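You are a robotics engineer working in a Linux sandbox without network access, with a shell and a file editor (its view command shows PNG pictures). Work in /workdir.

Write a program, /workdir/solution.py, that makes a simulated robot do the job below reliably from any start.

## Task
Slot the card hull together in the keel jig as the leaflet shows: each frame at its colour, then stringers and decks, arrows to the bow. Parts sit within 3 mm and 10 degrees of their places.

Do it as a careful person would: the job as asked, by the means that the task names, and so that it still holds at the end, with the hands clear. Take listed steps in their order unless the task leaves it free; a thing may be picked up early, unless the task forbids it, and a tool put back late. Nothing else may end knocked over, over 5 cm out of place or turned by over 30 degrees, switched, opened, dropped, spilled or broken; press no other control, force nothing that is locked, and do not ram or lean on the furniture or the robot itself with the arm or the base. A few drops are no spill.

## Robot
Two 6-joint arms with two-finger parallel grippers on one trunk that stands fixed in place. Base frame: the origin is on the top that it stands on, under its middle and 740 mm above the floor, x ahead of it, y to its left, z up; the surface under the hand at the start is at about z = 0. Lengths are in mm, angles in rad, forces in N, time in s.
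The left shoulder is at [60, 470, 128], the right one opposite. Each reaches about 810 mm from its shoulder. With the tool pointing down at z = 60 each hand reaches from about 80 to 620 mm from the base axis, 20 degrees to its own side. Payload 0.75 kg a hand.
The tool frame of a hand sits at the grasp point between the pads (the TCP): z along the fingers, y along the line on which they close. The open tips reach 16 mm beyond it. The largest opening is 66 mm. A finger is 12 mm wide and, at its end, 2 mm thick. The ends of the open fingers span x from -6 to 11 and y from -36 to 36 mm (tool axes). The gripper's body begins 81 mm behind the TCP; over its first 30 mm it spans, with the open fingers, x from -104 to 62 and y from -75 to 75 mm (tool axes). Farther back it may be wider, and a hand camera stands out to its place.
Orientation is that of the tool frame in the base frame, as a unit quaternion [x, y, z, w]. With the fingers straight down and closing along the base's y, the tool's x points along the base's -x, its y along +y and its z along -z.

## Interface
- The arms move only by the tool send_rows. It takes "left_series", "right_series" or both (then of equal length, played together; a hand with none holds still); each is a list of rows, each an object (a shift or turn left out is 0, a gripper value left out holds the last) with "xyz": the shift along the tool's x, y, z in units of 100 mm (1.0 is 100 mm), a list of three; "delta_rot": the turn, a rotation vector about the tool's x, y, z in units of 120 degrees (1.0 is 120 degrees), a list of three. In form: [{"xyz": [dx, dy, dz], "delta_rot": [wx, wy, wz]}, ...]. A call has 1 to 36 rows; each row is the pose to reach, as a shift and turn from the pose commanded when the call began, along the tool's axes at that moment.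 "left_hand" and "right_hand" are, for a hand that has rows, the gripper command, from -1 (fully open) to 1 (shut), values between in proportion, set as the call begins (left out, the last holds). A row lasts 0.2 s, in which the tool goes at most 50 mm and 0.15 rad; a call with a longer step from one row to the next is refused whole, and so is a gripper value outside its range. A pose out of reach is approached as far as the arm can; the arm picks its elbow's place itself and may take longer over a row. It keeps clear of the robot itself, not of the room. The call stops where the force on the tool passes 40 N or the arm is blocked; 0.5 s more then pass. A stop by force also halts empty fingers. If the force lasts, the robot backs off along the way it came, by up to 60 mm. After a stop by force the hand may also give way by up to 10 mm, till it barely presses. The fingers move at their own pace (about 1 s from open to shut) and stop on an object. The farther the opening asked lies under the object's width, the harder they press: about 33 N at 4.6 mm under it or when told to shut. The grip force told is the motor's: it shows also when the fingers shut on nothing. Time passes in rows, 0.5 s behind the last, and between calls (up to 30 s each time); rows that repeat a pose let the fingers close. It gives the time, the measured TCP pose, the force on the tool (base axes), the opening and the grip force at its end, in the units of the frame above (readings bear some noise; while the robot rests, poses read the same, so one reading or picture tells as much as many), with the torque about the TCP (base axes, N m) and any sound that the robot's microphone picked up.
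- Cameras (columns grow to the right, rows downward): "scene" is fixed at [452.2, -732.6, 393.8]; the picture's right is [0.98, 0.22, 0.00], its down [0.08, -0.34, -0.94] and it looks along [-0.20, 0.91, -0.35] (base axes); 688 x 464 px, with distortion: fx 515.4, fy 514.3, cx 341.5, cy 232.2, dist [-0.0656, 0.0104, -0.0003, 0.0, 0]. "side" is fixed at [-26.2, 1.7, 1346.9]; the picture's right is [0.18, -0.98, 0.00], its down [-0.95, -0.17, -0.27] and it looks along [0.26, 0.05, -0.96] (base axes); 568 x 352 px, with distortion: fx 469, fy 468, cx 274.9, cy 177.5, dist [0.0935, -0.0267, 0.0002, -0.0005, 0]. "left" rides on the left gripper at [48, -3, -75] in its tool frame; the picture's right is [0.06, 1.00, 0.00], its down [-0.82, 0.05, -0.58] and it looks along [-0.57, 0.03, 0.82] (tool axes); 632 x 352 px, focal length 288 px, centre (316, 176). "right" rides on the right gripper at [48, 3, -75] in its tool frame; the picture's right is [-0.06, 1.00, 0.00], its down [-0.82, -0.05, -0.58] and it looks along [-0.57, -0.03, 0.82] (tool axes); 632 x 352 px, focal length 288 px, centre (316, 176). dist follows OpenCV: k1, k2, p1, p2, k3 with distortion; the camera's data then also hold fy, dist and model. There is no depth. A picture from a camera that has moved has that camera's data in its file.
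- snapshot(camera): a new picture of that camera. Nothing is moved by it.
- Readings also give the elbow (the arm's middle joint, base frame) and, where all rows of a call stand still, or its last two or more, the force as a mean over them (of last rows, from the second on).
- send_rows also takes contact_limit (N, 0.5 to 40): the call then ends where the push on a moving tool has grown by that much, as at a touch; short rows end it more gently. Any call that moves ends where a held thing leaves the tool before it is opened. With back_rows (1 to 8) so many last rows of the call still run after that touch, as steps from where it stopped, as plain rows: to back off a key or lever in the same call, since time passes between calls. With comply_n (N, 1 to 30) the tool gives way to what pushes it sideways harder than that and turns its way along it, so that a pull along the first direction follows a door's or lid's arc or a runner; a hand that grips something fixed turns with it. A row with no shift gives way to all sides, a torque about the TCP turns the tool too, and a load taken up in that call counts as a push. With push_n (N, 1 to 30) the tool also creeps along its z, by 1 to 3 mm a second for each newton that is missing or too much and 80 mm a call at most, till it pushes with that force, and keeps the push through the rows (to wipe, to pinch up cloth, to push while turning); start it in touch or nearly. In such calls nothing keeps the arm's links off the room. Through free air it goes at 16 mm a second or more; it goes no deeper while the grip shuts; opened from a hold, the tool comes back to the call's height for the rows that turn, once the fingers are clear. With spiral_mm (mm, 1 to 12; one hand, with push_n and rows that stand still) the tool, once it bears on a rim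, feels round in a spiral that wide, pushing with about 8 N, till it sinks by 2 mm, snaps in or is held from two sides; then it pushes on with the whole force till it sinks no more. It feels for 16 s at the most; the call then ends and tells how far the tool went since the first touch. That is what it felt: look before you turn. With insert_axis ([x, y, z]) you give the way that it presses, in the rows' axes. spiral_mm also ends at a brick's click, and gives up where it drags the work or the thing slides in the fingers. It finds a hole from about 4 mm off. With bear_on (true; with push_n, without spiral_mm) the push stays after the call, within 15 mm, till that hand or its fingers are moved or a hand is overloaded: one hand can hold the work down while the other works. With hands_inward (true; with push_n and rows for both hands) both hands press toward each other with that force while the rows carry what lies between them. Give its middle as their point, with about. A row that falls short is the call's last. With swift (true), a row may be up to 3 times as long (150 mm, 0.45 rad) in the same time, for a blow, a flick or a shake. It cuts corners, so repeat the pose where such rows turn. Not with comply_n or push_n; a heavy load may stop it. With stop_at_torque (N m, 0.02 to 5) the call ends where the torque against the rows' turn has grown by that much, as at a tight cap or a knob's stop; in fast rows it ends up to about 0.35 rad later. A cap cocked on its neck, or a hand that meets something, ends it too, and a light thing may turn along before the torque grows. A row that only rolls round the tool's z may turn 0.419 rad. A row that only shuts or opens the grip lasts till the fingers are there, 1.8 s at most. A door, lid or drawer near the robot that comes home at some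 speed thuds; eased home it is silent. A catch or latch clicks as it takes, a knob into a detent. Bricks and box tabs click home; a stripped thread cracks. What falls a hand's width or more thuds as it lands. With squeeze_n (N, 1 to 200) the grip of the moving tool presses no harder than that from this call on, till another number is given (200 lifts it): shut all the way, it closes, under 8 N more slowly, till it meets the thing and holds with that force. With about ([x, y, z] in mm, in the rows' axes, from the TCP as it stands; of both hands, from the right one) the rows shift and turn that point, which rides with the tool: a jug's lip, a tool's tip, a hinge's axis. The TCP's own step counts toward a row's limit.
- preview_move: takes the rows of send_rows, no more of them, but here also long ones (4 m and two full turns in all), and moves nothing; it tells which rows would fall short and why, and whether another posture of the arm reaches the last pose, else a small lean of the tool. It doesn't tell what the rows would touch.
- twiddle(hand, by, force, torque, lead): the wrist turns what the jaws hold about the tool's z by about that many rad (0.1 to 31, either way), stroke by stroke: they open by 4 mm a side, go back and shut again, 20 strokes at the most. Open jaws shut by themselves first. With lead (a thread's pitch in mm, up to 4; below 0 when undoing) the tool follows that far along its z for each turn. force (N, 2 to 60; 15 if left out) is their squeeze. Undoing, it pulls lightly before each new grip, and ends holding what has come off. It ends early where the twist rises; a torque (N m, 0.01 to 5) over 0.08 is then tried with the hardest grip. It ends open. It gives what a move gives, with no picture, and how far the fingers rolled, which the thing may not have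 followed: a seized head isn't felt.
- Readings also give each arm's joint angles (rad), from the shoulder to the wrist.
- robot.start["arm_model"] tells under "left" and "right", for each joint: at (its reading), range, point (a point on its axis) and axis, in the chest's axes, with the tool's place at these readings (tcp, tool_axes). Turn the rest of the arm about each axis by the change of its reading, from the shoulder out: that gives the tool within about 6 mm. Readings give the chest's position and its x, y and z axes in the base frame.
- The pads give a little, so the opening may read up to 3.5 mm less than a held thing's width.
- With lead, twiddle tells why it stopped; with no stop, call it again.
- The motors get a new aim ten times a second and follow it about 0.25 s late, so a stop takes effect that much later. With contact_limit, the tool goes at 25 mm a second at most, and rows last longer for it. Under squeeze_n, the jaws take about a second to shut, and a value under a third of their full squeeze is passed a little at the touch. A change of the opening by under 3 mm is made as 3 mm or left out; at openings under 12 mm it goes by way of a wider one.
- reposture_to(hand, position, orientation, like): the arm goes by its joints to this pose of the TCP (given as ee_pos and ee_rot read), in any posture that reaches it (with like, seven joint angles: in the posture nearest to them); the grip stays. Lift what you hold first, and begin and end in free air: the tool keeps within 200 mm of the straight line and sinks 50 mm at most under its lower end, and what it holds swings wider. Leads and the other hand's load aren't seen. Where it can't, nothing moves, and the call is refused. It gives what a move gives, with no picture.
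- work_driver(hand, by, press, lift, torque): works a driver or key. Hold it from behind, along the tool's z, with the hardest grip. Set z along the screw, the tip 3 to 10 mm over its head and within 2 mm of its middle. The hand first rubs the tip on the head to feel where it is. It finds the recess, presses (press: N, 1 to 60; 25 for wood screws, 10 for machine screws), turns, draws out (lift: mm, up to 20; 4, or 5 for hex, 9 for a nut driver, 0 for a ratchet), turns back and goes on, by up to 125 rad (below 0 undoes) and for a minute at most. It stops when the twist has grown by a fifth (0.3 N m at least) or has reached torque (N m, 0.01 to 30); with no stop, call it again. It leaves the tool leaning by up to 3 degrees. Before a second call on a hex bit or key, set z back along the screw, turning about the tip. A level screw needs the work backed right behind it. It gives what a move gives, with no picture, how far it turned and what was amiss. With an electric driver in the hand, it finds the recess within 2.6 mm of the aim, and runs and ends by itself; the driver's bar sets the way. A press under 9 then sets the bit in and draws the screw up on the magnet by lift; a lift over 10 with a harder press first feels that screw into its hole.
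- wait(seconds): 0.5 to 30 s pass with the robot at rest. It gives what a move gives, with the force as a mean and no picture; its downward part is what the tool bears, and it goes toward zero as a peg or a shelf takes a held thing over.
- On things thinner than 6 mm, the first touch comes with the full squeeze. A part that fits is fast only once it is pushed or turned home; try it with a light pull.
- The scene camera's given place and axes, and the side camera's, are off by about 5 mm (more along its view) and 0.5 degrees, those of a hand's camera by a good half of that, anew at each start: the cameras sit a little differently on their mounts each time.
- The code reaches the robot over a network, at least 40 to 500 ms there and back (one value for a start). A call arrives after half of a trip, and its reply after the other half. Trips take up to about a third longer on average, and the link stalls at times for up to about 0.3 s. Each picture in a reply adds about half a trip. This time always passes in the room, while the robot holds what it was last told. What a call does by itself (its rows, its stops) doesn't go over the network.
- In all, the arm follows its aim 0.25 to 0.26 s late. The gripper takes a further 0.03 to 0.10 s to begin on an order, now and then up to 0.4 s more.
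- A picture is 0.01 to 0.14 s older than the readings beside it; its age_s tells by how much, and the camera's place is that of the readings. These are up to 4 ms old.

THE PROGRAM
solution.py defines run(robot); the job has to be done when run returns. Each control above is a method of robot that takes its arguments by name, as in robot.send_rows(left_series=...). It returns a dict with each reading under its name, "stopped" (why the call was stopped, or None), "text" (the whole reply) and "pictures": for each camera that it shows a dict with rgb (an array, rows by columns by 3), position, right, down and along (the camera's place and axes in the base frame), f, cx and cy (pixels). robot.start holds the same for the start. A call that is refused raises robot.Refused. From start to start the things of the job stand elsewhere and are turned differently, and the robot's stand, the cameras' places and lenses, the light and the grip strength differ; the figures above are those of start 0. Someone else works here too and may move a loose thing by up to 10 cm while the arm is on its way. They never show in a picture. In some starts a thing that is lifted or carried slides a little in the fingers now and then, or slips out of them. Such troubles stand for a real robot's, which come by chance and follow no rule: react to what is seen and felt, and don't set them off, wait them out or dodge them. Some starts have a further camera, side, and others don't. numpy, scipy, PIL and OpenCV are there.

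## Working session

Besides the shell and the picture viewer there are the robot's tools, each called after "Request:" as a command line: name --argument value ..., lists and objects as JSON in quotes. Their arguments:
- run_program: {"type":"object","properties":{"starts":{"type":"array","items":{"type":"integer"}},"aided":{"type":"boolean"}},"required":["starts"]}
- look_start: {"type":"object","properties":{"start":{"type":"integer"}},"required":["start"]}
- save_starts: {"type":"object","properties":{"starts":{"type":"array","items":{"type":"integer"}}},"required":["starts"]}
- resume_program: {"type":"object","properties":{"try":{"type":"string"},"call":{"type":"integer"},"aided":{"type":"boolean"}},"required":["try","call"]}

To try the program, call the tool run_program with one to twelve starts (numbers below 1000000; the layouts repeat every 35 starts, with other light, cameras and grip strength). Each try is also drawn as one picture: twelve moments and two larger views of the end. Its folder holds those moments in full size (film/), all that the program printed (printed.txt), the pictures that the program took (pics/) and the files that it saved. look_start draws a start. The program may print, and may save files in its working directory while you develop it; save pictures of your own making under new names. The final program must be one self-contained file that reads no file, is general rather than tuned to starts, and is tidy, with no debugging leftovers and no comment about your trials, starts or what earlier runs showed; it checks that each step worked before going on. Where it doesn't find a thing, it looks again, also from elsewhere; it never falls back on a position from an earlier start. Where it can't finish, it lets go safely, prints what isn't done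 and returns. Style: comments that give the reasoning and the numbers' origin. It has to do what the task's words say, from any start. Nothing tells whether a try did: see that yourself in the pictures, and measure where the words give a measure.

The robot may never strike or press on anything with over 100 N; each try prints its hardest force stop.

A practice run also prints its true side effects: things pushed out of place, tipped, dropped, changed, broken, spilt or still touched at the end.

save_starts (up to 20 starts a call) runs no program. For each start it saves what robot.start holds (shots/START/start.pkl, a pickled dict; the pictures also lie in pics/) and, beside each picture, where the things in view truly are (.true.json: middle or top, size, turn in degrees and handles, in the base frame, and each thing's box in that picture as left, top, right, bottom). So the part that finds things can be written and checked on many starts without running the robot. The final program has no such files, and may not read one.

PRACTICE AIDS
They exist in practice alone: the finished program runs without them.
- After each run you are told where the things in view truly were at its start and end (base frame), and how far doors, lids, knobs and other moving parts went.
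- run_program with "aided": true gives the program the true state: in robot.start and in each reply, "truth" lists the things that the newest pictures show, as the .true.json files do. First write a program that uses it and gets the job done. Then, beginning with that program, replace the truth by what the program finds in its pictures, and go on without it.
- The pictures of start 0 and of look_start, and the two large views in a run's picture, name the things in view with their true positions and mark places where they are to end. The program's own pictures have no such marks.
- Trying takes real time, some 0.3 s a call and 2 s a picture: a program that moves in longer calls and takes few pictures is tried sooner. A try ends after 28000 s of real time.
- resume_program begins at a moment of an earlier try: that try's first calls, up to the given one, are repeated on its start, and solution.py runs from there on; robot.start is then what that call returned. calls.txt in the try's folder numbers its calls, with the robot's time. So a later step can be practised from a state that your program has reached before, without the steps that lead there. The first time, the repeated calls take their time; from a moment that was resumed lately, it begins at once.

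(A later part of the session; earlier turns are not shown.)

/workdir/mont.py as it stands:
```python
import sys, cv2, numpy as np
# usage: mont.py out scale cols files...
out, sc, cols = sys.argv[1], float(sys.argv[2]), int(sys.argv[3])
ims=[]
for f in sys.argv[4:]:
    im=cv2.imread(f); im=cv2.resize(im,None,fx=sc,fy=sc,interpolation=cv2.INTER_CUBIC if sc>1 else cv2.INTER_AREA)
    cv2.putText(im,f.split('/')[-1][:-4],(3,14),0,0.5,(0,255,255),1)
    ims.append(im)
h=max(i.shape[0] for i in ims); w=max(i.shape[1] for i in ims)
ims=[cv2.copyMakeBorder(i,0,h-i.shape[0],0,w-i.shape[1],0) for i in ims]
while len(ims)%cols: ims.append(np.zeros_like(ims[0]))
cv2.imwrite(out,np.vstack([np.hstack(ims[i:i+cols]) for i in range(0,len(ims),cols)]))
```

View /workdir/v/a.png

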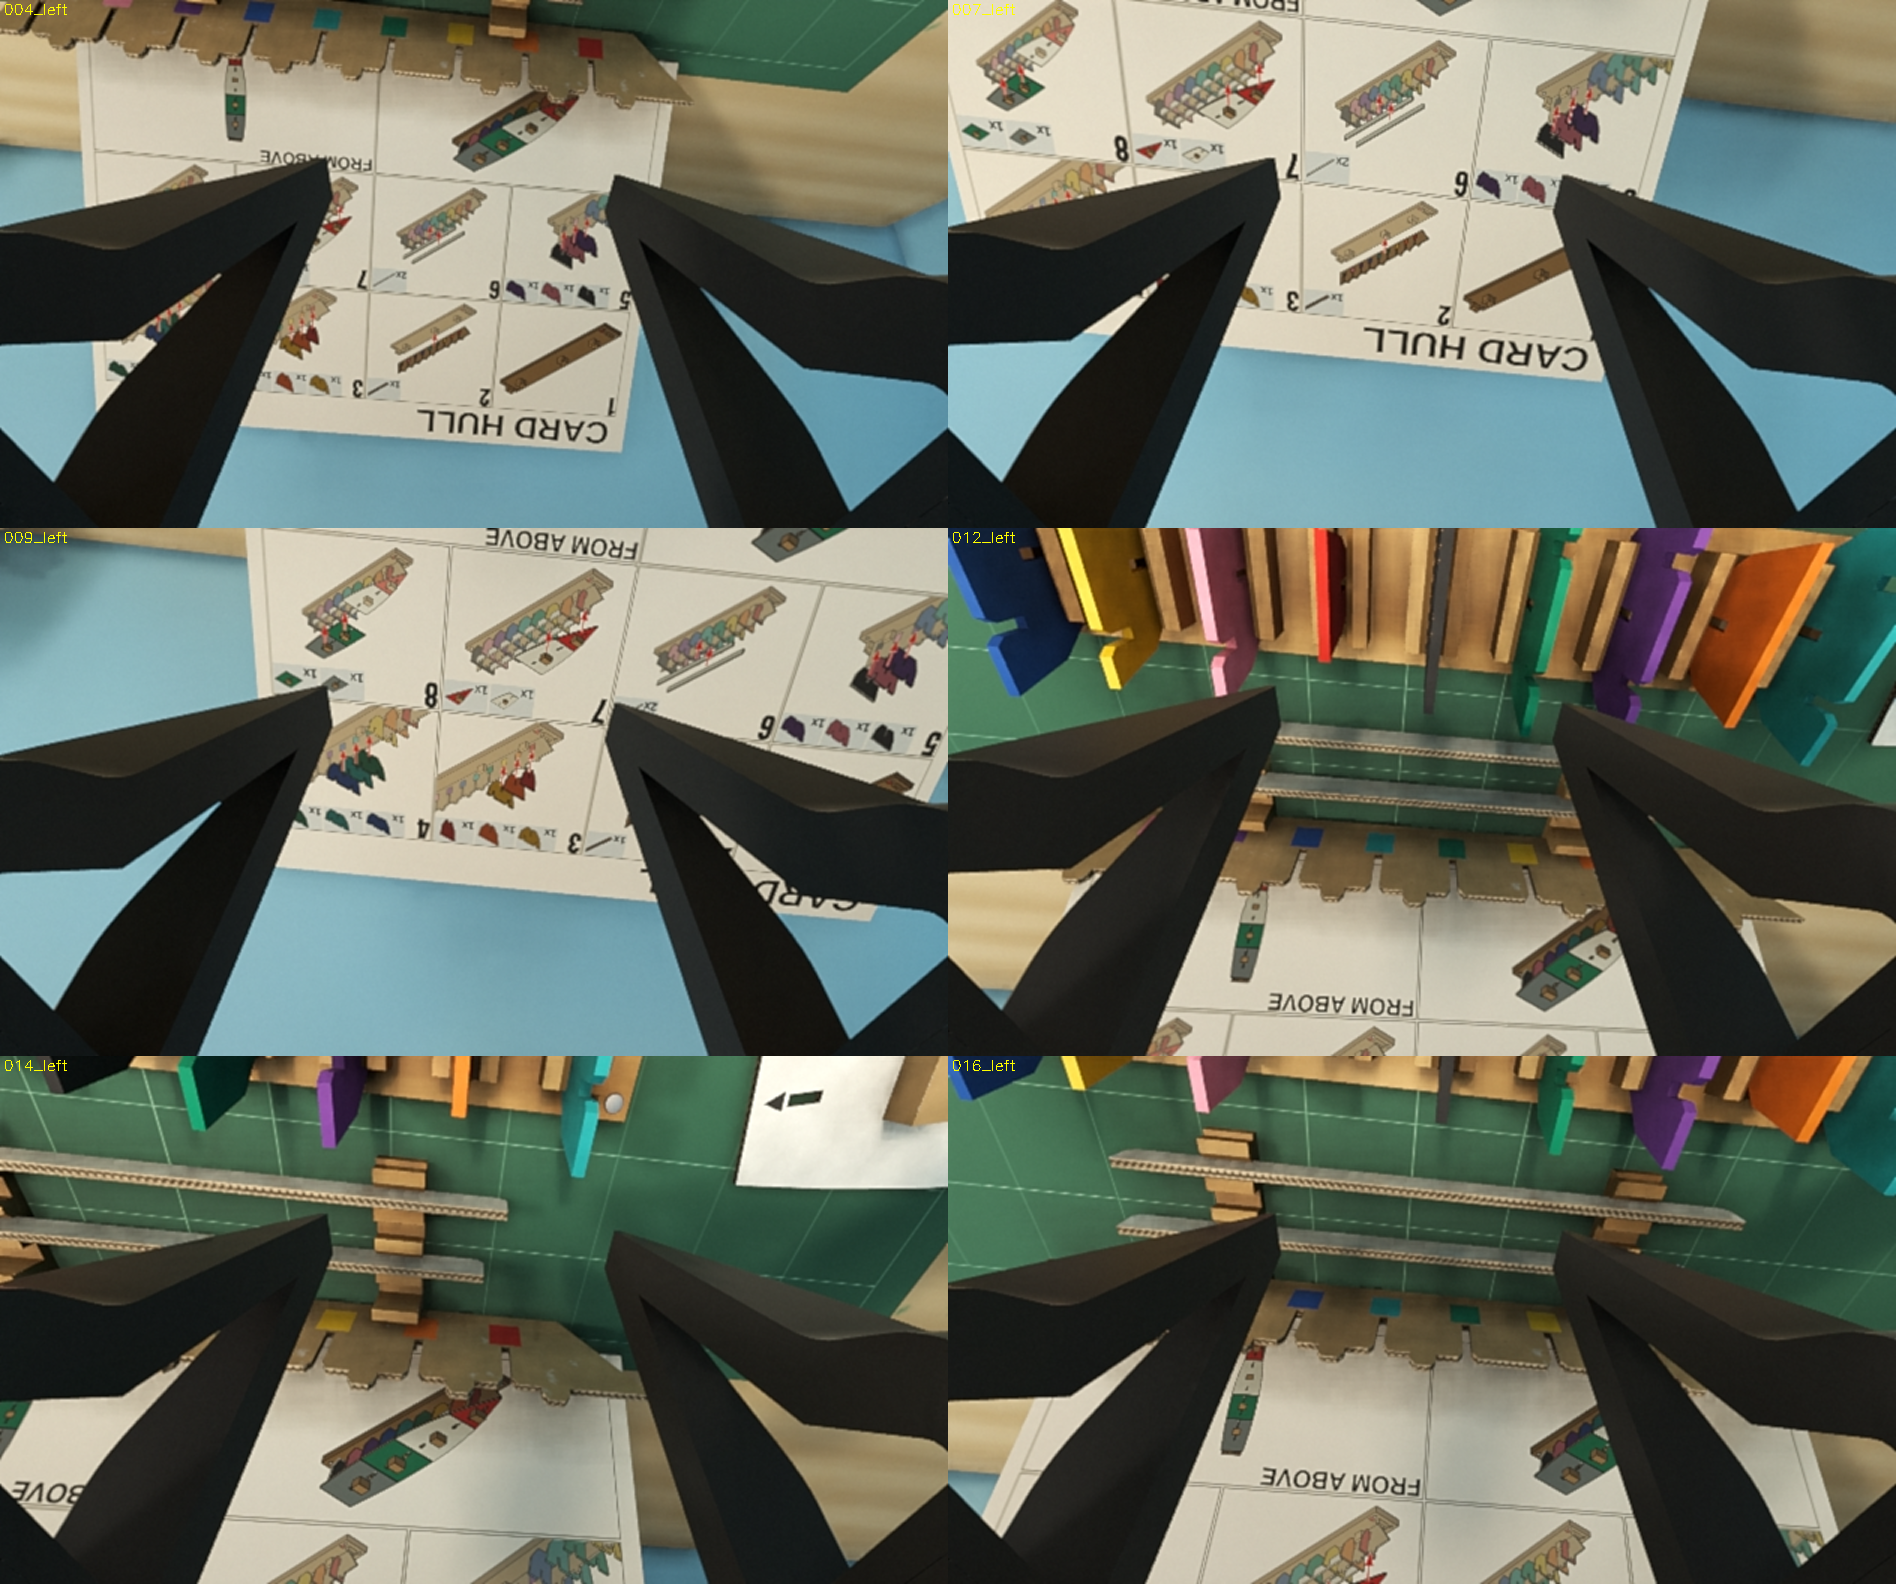

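View /workdir/v/b.png

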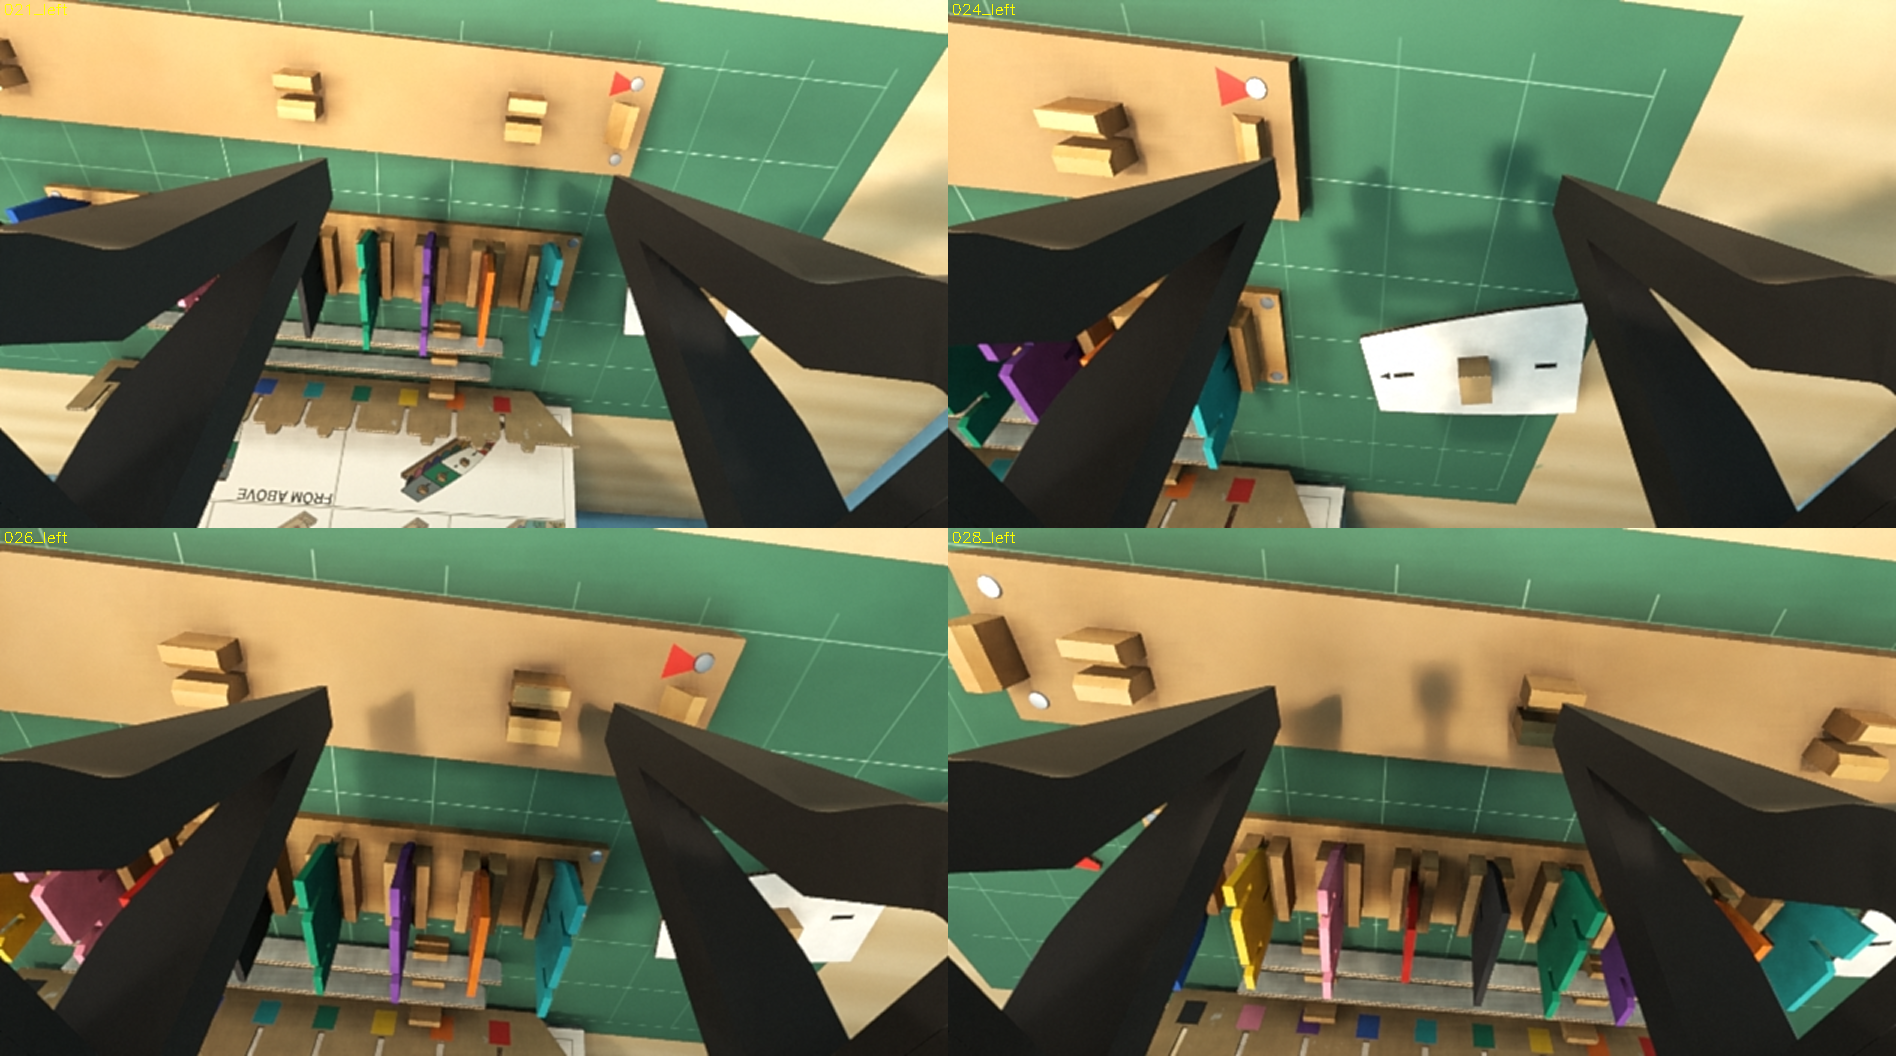

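```bash
mkdir -p /workdir/dev; cd /workdir/dev; cat > kin.py <<'EOF'
import numpy as np, pickle
from scipy.spatial.transform import Rotation as Rot
DOWN = np.array([[-1.,0,0],[0,1,0],[0,0,-1]])
def Rz(d): return Rot.from_euler('z', d, degrees=True).as_matrix()
def Ry(d): return Rot.from_euler('y', d, degrees=True).as_matrix()
def Rx(d): return Rot.from_euler('x', d, degrees=True).as_matrix()
def rv(w): return Rot.from_rotvec(w).as_matrix()
def lg(R): return Rot.from_matrix(R).as_rotvec()
def T(R=np.eye(3), p=(0,0,0)):
    M=np.eye(4); M[:3,:3]=R; M[:3,3]=p; return M
inv=np.linalg.inv
J6=[0,1,3,4,5,6]
class Kin:
    def __init__(s, start, name):
        m=start['arm_model'][name]
        s.q0=np.array(m['at'])[J6]; s.rng=np.array(m['range'])[J6]
        c=np.array([0,0,128.])
        s.pt=np.array(m['point'])[J6]+c; s.ax=np.array(m['axis'])[J6]; s.ax/=np.linalg.norm(s.ax,axis=1)[:,None]
        s.T0=T(Rot.from_matrix(np.array(m['tool_axes']).T).as_matrix(), np.array(m['tcp'])+c)
    def fk(s,q,jac=False):
        M=np.eye(4); A=[];P=[]
        for i in range(6):
            A.append(M[:3,:3]@s.ax[i]); P.append(M[:3,:3]@s.pt[i]+M[:3,3])
            R=rv(s.ax[i]*(q[i]-s.q0[i])); M=M@T(R,s.pt[i]-R@s.pt[i])
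        M=M@s.T0
        if not jac: return M
        A=np.array(A);P=np.array(P)
        return M, np.vstack([np.cross(A,M[:3,3]-P).T, A.T])
    def ik(s,G,q):
        q=np.array(q,float)
        for _ in range(60):
            M,J=s.fk(q,True); e=np.r_[G[:3,3]-M[:3,3], lg(G[:3,:3]@M[:3,:3].T)]
            if np.abs(e[:3]).max()<1e-3 and np.abs(e[3:]).max()<1e-5:
                return q if np.all(q>s.rng[:,0]) and np.all(q<s.rng[:,1]) else None
            d=np.linalg.solve(J,e); q+=d*min(1,0.3/np.abs(d).max())
        return None
def read_T(r,name): return T(Rot.from_quat(r[name+'_ee_rot']).as_matrix(), r[name+'_ee_pos'])
def read_q(r,name): return np.array(r[name+'_joint angles'])[J6]

class Log:
    """Robot wrapper that records every call."""
    def __init__(s, robot):
        s._r=robot; s.start=robot.start; s.Refused=robot.Refused; s.f=open('log.pkl','wb'); s.put('start',{},robot.start)
    def put(s,n,k,r): pickle.dump((n,k,r),s.f); s.f.flush()
    def note(s,n,v): s.put('note',n,v)
    def __getattr__(s,n):
        def f(**k):
            try: r=getattr(s._r,n)(**k)
            except s._r.Refused as e:
                s.put(n,k,{'refused':str(e)}); raise
            s.put(n,k,r); return r
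        return f
def load(d):
    out=[]
    with open(d+'/log.pkl','rb') as f:
        while True:
            try: out.append(pickle.load(f))
            except EOFError: return out

class Arm:
    def __init__(s, robot, name):
        s.robot, s.name = robot, name
        s.k=Kin(robot.start,name); s.C=read_T(robot.start,name); s.q=read_q(robot.start,name)
    def go(s, p, R, grip=None, step=40, hold=1, quiet=False, **kw):
        G=T(R,p); q=s.k.ik(G,s.q)
        if q is None: print('unreachable',p); return None
        D=inv(s.C)@G; d=D[:3,3]; w=lg(D[:3,:3])
        n = int(max(1, np.ceil(np.linalg.norm(d)/step), np.ceil(np.linalg.norm(w)/0.14)))
        rows = [{'xyz': list(d*min(i, n)/n/100), 'delta_rot': list(w*min(i, n)/n/np.radians(120))} for i in range(1, n+1+hold)]
        a = {s.name+'_series': rows}
        if grip is not None: a[s.name+'_hand'] = grip
        r = s.robot.send_rows(**a, **kw)
        s.C=G; s.q=q; M=read_T(r,s.name)
        s.robot.note('cmd',(s.name,G,q))
        if not quiet: print(s.name[0], np.round(p,1), 'err', (M[:3,3]-p).round(1), 'dq', (1000*(read_q(r,s.name)-q)).round(0), 'F', r[s.name+'_force'], r['stopped'], r['time'])
        return r
EOF
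cd /workdir; cat > solution.py <<'EOF'
import sys; sys.path.insert(0,'/workdir/dev')
from kin import *
np.set_printoptions(suppress=True, linewidth=200)
def run(robot):
    robot=Log(robot)
    L, R = Arm(robot, 'left'), Arm(robot, 'right')
    def look(a,p,Rm,grip=None):
        if a.go(np.array(p,float),Rm,grip) is not None: robot.snapshot(camera=a.name)
    R.go([250,-380,230], DOWN)
    # layout 13: keel 473,75 ; frames 335
    for p,Rm in [([230,200,200],DOWN),([200,70,200],DOWN),([170,70,120],DOWN),([190,250,80],DOWN),([190,200,70],DOWN),([190,70,70],DOWN),([190,-60,70],DOWN),
                 ([220,0,150],Ry(25)@DOWN),([220,200,150],Ry(25)@DOWN),
                 ([320,70,200],Ry(20)@DOWN),([330,200,130],Ry(20)@DOWN),([330,50,130],Ry(20)@DOWN),
                 ([400,200,120],DOWN),([400,100,120],DOWN),([400,20,120],DOWN),
                 ([420,230,90],Ry(-20)@DOWN),([420,130,90],Ry(-20)@DOWN),([420,30,90],Ry(-20)@DOWN),
                 ([335,300,110],Rz(-45)@DOWN),([335,290,110],Rz(-90)@DOWN),([335,290,80],Rz(-90)@Ry(-20)@DOWN),([420,250,110],Rz(-90)@DOWN),([430,190,110],Rz(-90)@DOWN),([220,300,110],Rz(-90)@DOWN),([220,280,70],Rz(-90)@DOWN),([220,130,70],Rz(-90)@DOWN),
                 ([271,407,130],Rz(-60)@Ry(15)@DOWN),([271,407,90],Ry(15)@DOWN),([115,129,130],Ry(15)@DOWN),([115,129,90],Rz(-45)@Ry(15)@DOWN),]:
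        look(L,p,Rm)
    L.go([250,380,230], DOWN)
    for p,Rm in [([295,-247,130],Ry(15)@DOWN),([295,-247,80],Rz(45)@Ry(15)@DOWN),([150,-240,130],Ry(15)@DOWN),([150,-240,90],Rz(45)@Ry(15)@DOWN),
                 ([200,-120,150],DOWN),([190,-120,70],DOWN),([220,-170,80],Rz(90)@DOWN),([335,-150,110],Rz(90)@DOWN),([335,-150,70],Rz(90)@Ry(-20)@DOWN),([420,-100,110],Rz(90)@DOWN),([420,-100,100],Ry(-20)@DOWN),([420,-30,100],Ry(-20)@DOWN),([330,-60,130],Ry(20)@DOWN),]:
        look(R,p,Rm)
    p=np.array([220,-50,200.])
    for g in [0,0.5,0.8,1]:
        r=R.go(p,DOWN,g,hold=7); robot.snapshot(camera='right'); print(r['right_opening'],r['right_grip_force'])
    # friction: staircases
    for ax in range(3):
        for d in [1,1,1,1,2,2,2,-1,-1,-1,-1,-2,-2,-2,-2,-2,-2]:
            p[ax]+=d*(2 if ax==2 else 1); R.go(p.copy(),DOWN)
    print(robot.wait(seconds=5)['text'])
    print(robot.preview_move(right_series=[{'xyz':[-4,0,0]}])['text'])
    r=robot.send_rows(right_series=[{'xyz':[-0.3*i,0,0]} for i in range(1,12)]); print(r['text'])
EOF
```

```text
(no output)
```

Request:
run_program --starts '[13]'

```text
start 13: the program ran to its end; ended at 165 s after 150 calls; force stops 0; side effects: none; picture: runs/004_start13/film.png
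truly, at the start (base frame, mm): keel middle [473.0, 75.0, 36.0], turned -90.0 degrees; red frame middle [335.0, 30.0, 31.0], turned -90.0 degrees; orange frame middle [335.0, 190.0, 31.0], turned -90.0 degrees; yellow frame middle [335.0, -50.0, 31.0], turned -90.0 degrees; green frame middle [335.0, 110.0, 31.0], turned -90.0 degrees; teal frame middle [335.0, 230.0, 31.0], turned -90.0 degrees; blue frame middle [335.0, -90.0, 31.0], turned -90.0 degrees; purple frame middle [335.0, 150.0, 31.0], turned -90.0 degrees; pink frame middle [335.0, -10.0, 31.0], turned -90.0 degrees; black frame middle [335.0, 70.0, 31.0], turned -90.0 degrees; stringer middle [409.0, 70.0, 14.0], turned -90.0 degrees; stringer middle [441.0, 70.0, 14.0], turned -90.0 degrees; bow deck middle [295.0, -247.0, 10.0], turned 78.0 degrees; fore deck middle [271.0, 407.0, 10.0], turned -32.0 degrees; middle deck middle [138.0, -271.0, 10.0], turned -72.0 degrees; stern deck middle [115.0, 129.0, 10.0], turned 46.0 degrees
truly, at the end (base frame, mm): keel middle [473.0, 75.0, 36.0], turned -90.0 degrees; red frame middle [335.0, 30.0, 31.0], turned -90.0 degrees; orange frame middle [335.0, 190.0, 31.0], turned -90.0 degrees; yellow frame middle [335.0, -50.0, 31.0], turned -90.0 degrees; green frame middle [335.0, 110.0, 31.0], turned -90.0 degrees; teal frame middle [335.0, 230.0, 31.0], turned -90.0 degrees; blue frame middle [335.0, -90.0, 31.0], turned -90.0 degrees; purple frame middle [335.0, 150.0, 31.0], turned -90.0 degrees; pink frame middle [335.0, -10.0, 31.0], turned -90.0 degrees; black frame middle [335.0, 70.0, 31.0], turned -90.0 degrees; stringer middle [409.0, 70.0, 14.0], turned -90.0 degrees; stringer middle [441.0, 70.0, 14.0], turned -90.0 degrees; bow deck middle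 [295.0, -247.0, 10.0], turned 78.0 degrees; fore deck middle [271.0, 407.0, 10.0], turned -32.0 degrees; middle deck middle [138.0, -271.0, 10.0], turned -72.0 degrees; stern deck middle [115.0, 129.0, 10.0], turned 46.0 degrees
 -6.8] dq [  8.  20.  -7. -13.   4.   8.] F [6.6, 18.1, 7.2] None 150.4
r [214. -56. 208.] err [-0.3  2.5 -6.4] dq [  8.  20.  -7. -13.   6.   8.] F [6.2, 16.6, 6.3] None 151.4
r [214. -56. 204.] err [ 0.1  2.9 -6.3] dq [  8.  19.  -9. -13.   1.   8.] F [5.8, 15.8, 6.7] None 152.5
r [214. -56. 200.] err [ 0.1  3.  -4.3] dq [  8.  19. -13. -13.   6.   8.] F [5.6, 14.9, 6.6] None 153.5
r [214. -56. 196.] err [-0.1  2.1 -5.6] dq [  8.  19.  -9. -13.   6.   8.] F [4.9, 13.5, 5.3] None 154.6
r [214. -56. 192.] err [-0.3  2.3 -4.8] dq [  8.  18. -11. -13.   6.   8.] F [3.9, 15.5, 6.2] None 155.7
r [214. -56. 188.] err [ 0.3  2.4 -4.2] dq [  8.  17. -12. -13.   5.   8.] F [5.1, 14.4, 5.8] None 156.7
time: 162.4
left_ee_pos: [249.0, 381.1, 230.0]
left_ee_rot: [-0.003, 1.0, -0.004, -0.001]
left_force: [0.2, -1.1, -0.1]
left_mean force: [0.5, -0.28, 0.03]
left_wrist_torque: [-0.03, -0.05, -0.01]
left_opening: 66.0
left_grip_force: 0.0
left_joint angles: [0.429, -0.499, 0.0, 2.037, 0.009, 1.602, 0.435]
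left_elbow: [-23.1, 508.0, 420.1]
right_ee_pos: [214.1, -54.2, 183.4]
right_ee_rot: [0.0, 1.0, -0.008, 0.004]
right_force: [2.9, 10.1, 2.8]
right_mean force: [3.97, 11.52, 4.52]
right_wrist_torque: [-0.22, 0.09, 0.02]
right_opening: 0.0
right_grip_force: 25.9
right_joint angles: [1.222, 0.302, 0.0, 1.312, -0.012, 1.539, 1.222]
right_elbow: [110.1, -332.8, 397.1]
chest position: [0.0, -0.1, 127.9]
chest axes: [[1.0, 0.0, 0.0], [0.0, 1.0, 0.0], [0.0, 0.0, 1.0]]
right hand would fall short: row 1 (row 1: the arm is stretched; short by 197.0 mm and 0.0 rad; no clear posture reaches the last pose from here)
time: 164.6
left_ee_pos: [249.0, 381.3, 230.0]
left_ee_rot: [-0.003, 1.0, -0.004, -0.001]
left_force: [0.0, 0.3, 0.0]
left_wrist_torque: [-0.05, -0.05, 0.03]
left_opening: 66.0
left_grip_force: 0.2
left_joint angles: [0.429, -0.499, 0.0, 2.037, 0.009, 1.602, 0.435]
left_elbow: [-23.1, 508.0, 420.1]
right_ee_pos: [415.5, -56.5, 186.9]
right_ee_rot: [0.001, 1.0, -0.006, 0.0]
right_force: [-8.4, -9.6, -3.3]
right_wrist_torque: [-0.1, -0.03, -0.08]
right_opening: 0.0
right_grip_force: 25.7
right_joint angles: [0.864, 0.894, 0.0, 0.276, -0.009, 1.983, 0.862]
right_elbow: [235.8, -263.9, 269.0]
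right hand out of reach, approached as far as the arm can: row 7 (row 7: the arm is stretched; short by 8.0 mm and 0.0 rad)
right joints allow a turn about the tool's z of: [2.094, -3.84]
chest position: [0.0, -0.1, 127.9]
chest axes: [[1.0, 0.0, 0.0], [0.0, 1.0, 0.0], [0.0, 0.0, 1.0]]
```

```bash
cd /workdir
cut -c1-150 runs/004_start13/printed.txt | head -100 | sed 's/  */ /g'
```

```text
r [ 250 -380 230] err [3.9 2.3 0.3] dq [ -2. 13. -10. 5. -7. 0.] F [10.0, 5.9, 5.4] None 2.0
l [230. 200. 200.] err [ 0.7 -1. -2.3] dq [ 2. 15. -9. -1. 9. 1.] F [9.7, -11.3, 4.2] None 3.6
l [200. 70. 200.] err [-1.4 3.5 2.9] dq [ 2. -15. 13. -4. 0. 1.] F [-4.3, 15.5, -8.1] None 5.5
l [170. 70. 120.] err [ 0.6 -0.3 8.2] dq [ 2. -12. -10. -4. 13. 3.] F [0.9, -1.0, 5.7] None 7.2
l [190. 250. 80.] err [-0.6 -0.8 -1.1] dq [ 7. 9. -5. -4. 6. 9.] F [5.4, -12.1, -1.0] None 9.2
l [190. 200. 70.] err [-0.9 3.8 2.5] dq [ 0. -17. 10. -4. 5. 0.] F [-4.6, 11.6, -0.3] None 10.7
l [190. 70. 70.] err [0.6 2.7 4.3] dq [ -1. -15. 9. -4. 3. 2.] F [-4.2, 15.4, -1.9] None 12.6
l [190. -60. 70.] err [1.6 0.1 2.9] dq [ -0. 0. -10. -4. 11. -1.] F [-6.2, 24.8, -2.9] None 14.4
l [220. 0. 150.] err [ -0.5 -2. -17.6] dq [ 7. 42. -14. -9. 6. 9.] F [-0.1, -0.3, -8.0] None 16.3
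l [220. 200. 150.] err [ 0.6 -1.8 -3.6] dq [ 3. 19. -9. -0. 6. 5.] F [10.1, -12.0, 0.5] None 18.3
l [320. 70. 200.] err [-0.9 1.5 1.3] dq [ -0. -12. 16. -1. -6. -5.] F [-16.4, 19.9, -9.1] None 20.4
l [330. 200. 130.] err [ 0.3 -1. -8.5] dq [ 1. 27. -5. 3. 4. -3.] F [13.4, -11.6, 0.1] None 22.3
l [330. 50. 130.] err [-0.9 -0.1 3.5] dq [ 1. -8. 0. -1. 2. 2.] F [-15.2, 20.3, -5.8] None 24.2
l [400. 200. 120.] err [ -2.1 -3. -11.6] dq [ 6. 30. -5. 4. 3. 2.] F [14.7, -13.0, 0.8] None 26.2
l [400. 100. 120.] err [-0.5 1.4 1.9] dq [ -1. -10. 11. 1. -5. -3.] F [-13.6, 15.1, -4.0] None 27.9
l [400. 20. 120.] err [0.3 0. 4.2] dq [ -1. 1. -18. -1. 12. -1.] F [-18.9, 25.2, -7.1] None 29.4
l [420. 230. 90.] err [-0.9 -2.6 -8.6] dq [ 3. 24. -8. 10. 3. -2.] F [12.4, -10.7, -0.7] None 31.7
l [420. 130. 90.] err [-0.6 0.9 3. ] dq [-3. -9. 3. 8. 3. -5.] F [-10.5, 13.3, -1.8] None 33.3
l [420. 30. 90.] err [0.1 1.9 1.8] dq [-2. -8. 8. 0. -0. -3.] F [-12.4, 19.7, -3.1] None 35.0
l [335. 300. 110.] err [ 0.2 -2.5 -4.6] dq [ 1. 17. -2. 9. -4. -4.] F [11.5, -7.2, -2.5] None 37.7
l [335. 290. 110.] err [-2.2 1.9 -2.3] dq [-6. -1. 9. 8. 0. 2.] F [-4.7, 4.1, -5.9] None 39.9
l [335. 290. 80.] err [-1.6 -1.9 -3.7] dq [ 3. 13. -1. 7. 4. -4.] F [13.0, -5.2, -2.3] None 41.7
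l [420. 250. 110.] err [-2.8 1.4 1.7] dq [ -3. -17. 18. 8. -9. -3.] F [-12.9, 8.0, -2.7] None 43.4
l [430. 190. 110.] err [-1. 2.9 2.5] dq [ -6. -17. 16. 4. -10. -5.] F [-13.8, 11.3, -3.6] None 44.9
l [220. 300. 110.] err [ 2.8 -2.3 0.3] dq [ -3. 8. -10. 1. -5. -1.] F [10.0, -8.4, -1.1] None 47.1
l [220. 280. 70.] err [ 2.7 -2.8 6.5] dq [ -2. -16. -10. 1. 5. 0.] F [1.5, 0.4, 7.3] None 48.6
l [220. 130. 70.] err [-2.3 3.4 3.4] dq [ 3. -22. 18. -3. -5. 4.] F [-4.8, 13.8, -0.9] None 50.4
l [271. 407. 130.] err [ 1.8 -2.9 -2.7] dq [-1. 14. -3. 10. -8. -6.] F [11.3, -6.1, -1.4] None 53.1
l [271. 407. 90.] err [ 0.9 -1.4 4.9] dq [ -1. -15. -7. 9. 7. -11.] F [0.8, -0.8, 6.0] None 55.8
l [115. 129. 130.] err [1.9 2.7 3.4] dq [ -3. -15. 5. -9. 2. 3.] F [-3.2, 12.0, -4.1] None 58.6
l [115. 129. 90.] err [0. 1.1 1.9] dq [ 2. -10. 6. -6. -3. 13.] F [-2.2, 13.2, -2.1] None 60.9
l [250 380 230] err [-1.1 0. -5.1] dq [-7. 6. 13. 10. -5. -3.] F [0.9, -1.8, -9.1] None 63.6
r [ 295. -247. 130.] err [-1.5 -1.4 -0.9] dq [ 0. -5. 11. -0. -6. -1.] F [-10.2, -9.6, -2.6] None 65.5
r [ 295. -247. 80.] err [2.2 1.7 5.7] dq [ 0. -10. -10. -1. 4. 7.] F [2.7, 2.1, 6.7] None 67.7
r [ 150. -240. 130.] err [ 0.4 1. -1.8] dq [ 8. 9. -4. -9. -4. 7.] F [8.3, 11.1, 2.4] None 69.9
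r [ 150. -240. 90.] err [1.6 0.7 3.5] dq [ -1. -12. -3. -4. -0. 12.] F [0.2, -0.8, 5.1] None 72.2
r [ 200. -120. 150.] err [ 0.4 -2.9 1.3] dq [ -1. -13. 13. -6. -4. 3.] F [-4.4, -14.3, -5.8] None 74.5
r [ 190. -120. 70.] err [ 2.6 -0.1 6.2] dq [ -4. -17. 1. -6. 0. 2.] F [1.8, 1.0, 6.0] None 76.1
r [ 220. -170. 80.] err [ 1.2 2.5 -4.9] dq [ 5. 23. -12. -10. 2. 10.] F [7.0, 14.1, -3.5] None 79.6
r [ 335. -150. 110.] err [-0.2 -0.8 0.7] dq [ 3. -4. 4. -8. -2. 5.] F [-11.8, -12.7, -3.3] None 81.5
r [ 335. -150. 70.] err [ 0.2 1.1 -8. ] dq [ 6. 25. -10. -11. 3. 13.] F [12.4, 11.4, -2.3] None 83.1
r [ 420. -100. 110.] err [ 0.8 -1.8 5. ] dq [-3. -8. -3. -1. 8. -6.] F [-16.9, -16.9, -4.5] None 84.8
r [ 420. -100. 100.] err [ 1.7 -0.2 -9.8] dq [-4. 24. -9. 3. 1. -1.] F [12.3, 14.6, 0.1] None 88.3
r [420. -30. 100.] err [ 1.3 -1.7 4.9] dq [-2. -8. -2. -0. 7. -3.] F [-13.0, -20.7, -5.1] None 89.7
r [330. -60. 130.] err [ 1. -0.5 2.1] dq [ 0. -8. 5. -8. -5. 5.] F [-11.6, -12.0, -2.6] None 91.8
r [220. -50. 200.] err [ 1.8 3.4 -11.6] dq [ 3. 29. -5. -8. -3. 2.] F [7.1, 18.3, 3.5] None 94.8
33.0 0.0
r [220. -50. 200.] err [ 1.6 3. -11.1] dq [ 3. 27. -5. -10. -1. 2.] F [4.4, 9.1, -0.9] None 97.5
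16.9 0.0
r [220. -50. 200.] err [ 1. 2.4 -12. ] dq [ 3. 25. 2. -10. -7. 2.] F [7.8, 20.6, 4.2] None 100.2
5.9 0.0
r [220. -50. 200.] err [ 0.9 2.3 -11.6] dq [ 4. 24. 4. -10. -7. 2.] F [4.4, 10.4, 0.7] None 102.8
0.0 25.6
r [221. -50. 200.] err [ 0.1 1.5 -11.5] dq [ 5. 23. 4. -11. -5. 4.] F [0.1, -0.7, -5.6] None 104.1
r [222. -50. 200.] err [ -0.8 1.3 -11. ] dq [ 8. 21. 6. -11. -4. 6.] F [-2.0, -2.0, -6.7] None 105.2
r [223. -50. 200.] err [ -0.9 1. -10.2] dq [ 8. 20. 6. -11. -3. 6.] F [-3.7, -6.3, -8.0] None 106.2
r [224. -50. 200.] err [-0.7 1.1 -9.3] dq [ 8. 18. 5. -11. -2. 6.] F [-3.7, -8.5, -9.3] None 107.2
r [226. -50. 200.] err [-0.9 0.9 -8.2] dq [ 9. 14. 5. -11. -4. 8.] F [-3.1, -9.1, -8.3] None 108.4
r [228. -50. 200.] err [-1.4 0.5 -6.8] dq [ 9. 11. 4. -11. -1. 7.] F [-4.6, -10.2, -9.2] None 109.4
r [230. -50. 200.] err [-1.3 0.1 -5.4] dq [ 8. 8. 5. -11. -2. 7.] F [-4.3, -10.6, -8.0] None 110.5
r [229. -50. 200.] err [-0.2 0.3 -5. ] dq [ 6. 9. 3. -11. -1. 5.] F [-4.3, -11.1, -8.3] None 111.5
r [228. -50. 200.] err [ 0.5 0.6 -4.8] dq [ 4. 11. -1. -11. -0. 3.] F [0.2, -2.3, -3.7] None 112.6
r [227. -50. 200.] err [ 1.5 0.6 -4.6] dq [ 2. 12. -3. -11. 1. 1.] F [-0.5, -2.2, -3.2] None 113.6
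r [226. -50. 200.] err [ 1.3 1. -4.7] dq [ 3. 14. -5. -11. 1. 1.] F [3.4, 6.2, 2.5] None 114.7
r [224. -50. 200.] err [ 1.3 1.8 -5. ] dq [ 5. 16. -8. -11. 3. 1.] F [6.1, 13.7, 6.0] None 115.7
r [222. -50. 200.] err [ 1.8 1.6 -6. ] dq [ 2. 19. -8. -11. 4. 1.] F [6.2, 15.5, 6.0] None 116.8
r [220. -50. 200.] err [ 1.8 2. -6.5] dq [ 3. 22. -10. -11. 4. 2.] F [4.9, 12.6, 4.0] None 117.8
r [218. -50. 200.] err [ 2.4 2.4 -6.8] dq [ 2. 23. -13. -11. 6. -0.] F [7.4, 17.0, 5.7] None 118.9
r [216. -50. 200.] err [ 2.1 2.3 -8.3] dq [ 3. 25. -10. -11. 5. 1.] F [7.3, 18.7, 5.8] None 119.9
r [214. -50. 200.] err [ 1.7 2.7 -9.1] dq [ 4. 28. -10. -11. 6. 2.] F [7.7, 20.7, 7.3] None 121.0
r [214. -49. 200.] err [ 1.6 1.6 -8.9] dq [ 3. 22. -5. -11. 5. 1.] F [3.6, 7.3, -0.7] None 122.0
r [214. -48. 200.] err [ 0.9 0.7 -8.5] dq [ 4. 19. 1. -11. 3. 2.] F [2.5, 3.7, -0.9] None 123.1
r [214. -47. 200.] err [ 0.3 0. -8.5] dq [ 6. 15. 6. -11. 1. 2.] F [1.4, 3.1, -2.8] None 124.1
r [214. -46. 200.] err [ 0.3 -0.9 -8.2] dq [ 5. 12. 9. -11. -1. 2.] F [0.1, 0.1, -3.4] None 125.2
r [214. -44. 200.] err [ 0.5 -1.2 -5.8] dq [ 3. 4. 11. -11. -4. 0.] F [-3.8, -12.3, -8.9] None 126.2
r [214. -42. 200.] err [ 0.2 -2. -2.1] dq [ 4. -3. 12. -11. -3. 1.] F [-4.6, -15.5, -8.8] None 127.3
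r [214. -40. 200.] err [ 0.1 -2.1 1. ] dq [ 3. -10. 11. -11. -5. 1.] F [-5.7, -18.5, -8.3] None 128.3
r [214. -41. 200.] err [-0.1 -1.2 1.2] dq [ 4. -6. 6. -11. -1. 2.] F [-3.8, -11.3, -5.1] None 129.4
r [214. -42. 200.] err [-0.1 -0.2 1.2] dq [ 5. -3. -0. -11. 1. 3.] F [2.0, 2.1, 3.2] None 130.4
r [214. -43. 200.] err [-0.2 0.8 1.1] dq [ 6. 3. -6. -11. 3. 3.] F [0.3, 2.4, 2.8] None 131.5
r [214. -44. 200.] err [-0.2 1.6 0.6] dq [ 6. 6. -9. -11. 5. 4.] F [1.6, 5.3, 3.6] None 132.5
r [214. -46. 200.] err [-0.2 2.2 -2.4] dq [ 7. 12. -12. -11. 6. 6.] F [4.6, 13.8, 7.3] None 133.6
r [214. -48. 200.] err [ 0.2 2.3 -5.9] dq [ 6. 19. -10. -11. 5. 5.] F [5.3, 17.4, 6.3] None 134.6
r [214. -50. 200.] err [-0.1 2.5 -9.8] dq [ 8. 26. -5. -11. 3. 7.] F [6.1, 21.1, 6.9] None 135.7
r [214. -52. 200.] err [ 0.1 2.5 -10.6] dq [ 7. 26. -5. -11. 3. 6.] F [8.2, 22.4, 5.3] None 136.7
r [214. -54. 200.] err [ 0. 2.4 -9.9] dq [ 7. 26. -7. -11. 4. 7.] F [6.8, 21.7, 6.3] None 137.8
r [214. -56. 200.] err [ -0.4 3.2 -10.5] dq [ 9. 30. -8. -11. 4. 8.] F [6.5, 20.5, 6.1] None 138.8
r [214. -56. 202.] err [ -0.2 2.6 -10.9] dq [ 8. 25. -1. -11. -2. 8.] F [5.6, 14.5, 1.3] None 139.9
r [214. -56. 204.] err [ -0.7 1.4 -12.5] dq [ 8. 25. 5. -11. -4. 8.] F [2.1, 5.2, -4.4] None 140.9
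r [214. -56. 206.] err [ -1. 0.7 -12.9] dq [ 8. 25. 9. -11. -2. 8.] F [0.0, 0.3, -8.3] None 142.0
r [214. -56. 208.] err [ -0.8 0.6 -13.3] dq [ 8. 22. 10. -11. -3. 8.] F [-1.0, -1.6, -9.4] None 143.0
r [214. -56. 212.] err [ -1. 0.7 -13.1] dq [ 9. 22. 10. -11. -3. 8.] F [-0.9, -3.5, -9.7] None 144.1
r [214. -56. 216.] err [ -0.9 1.7 -10.7] dq [ 9. 21. 4. -11. -1. 6.] F [-2.4, -4.3, -9.1] None 145.1
r [214. -56. 220.] err [ -0.8 0.8 -11.5] dq [ 9. 20. 9. -11. -1. 6.] F [-2.1, -4.2, -9.2] None 146.2
r [214. -56. 218.] err [-0.8 0.9 -9.1] dq [ 9. 21. 1. -13. 6. 6.] F [1.6, 3.1, -1.6] None 147.2
r [214. -56. 216.] err [-0.4 2.4 -7.3] dq [ 9. 19. -6. -13. 4. 6.] F [6.0, 16.6, 6.5] None 148.3
r [214. -56. 214.] err [-0.3 2.5 -6.5] dq [ 8. 19. -6. -13. 4. 6.] F [5.9, 16.4, 7.0] None 149.3
r [214. -56. 212.] err [-0.3 2.4 -6.8] dq [ 8. 20. -7. -13. 4. 8.] F [6.6, 18.1, 7.2] None 150.4
r [214. -56. 208.] err [-0.3 2.5 -6.4] dq [ 8. 20. -7. -13. 6. 8.] F [6.2, 16.6, 6.3] None 151.4
r [214. -56. 204.] err [ 0.1 2.9 -6.3] dq [ 8. 19. -9. -13. 1. 8.] F [5.8, 15.8, 6.7] None 152.5
```

```bash
cd /workdir; python3 - <<'EOF'
import sys; sys.path.insert(0,'dev')
from kin import *
import cv2, os
L=load('runs/004_start13'); os.makedirs('g',exist_ok=True); i=0; last=None; out=[]
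for n,k,r in L:
    if n=='send_rows': last=r
    if n=='snapshot':
        p=r['pictures'][k['camera']]; cv2.imwrite(f'g/{i}.png',p['rgb'][:,:,::-1]); out.append((k['camera'],p,last)); i+=1
pickle.dump((L[0][2],out),open('g/all.pkl','wb')); print(i)
EOF
python3 mont.py v/a.png 0.75 4 $(for i in $(seq 0 23); do echo g/$i.png; done); python3 mont.py v/b.png 0.75 4 $(for i in $(seq 24 46); do echo g/$i.png; done)
```

```text
47
```

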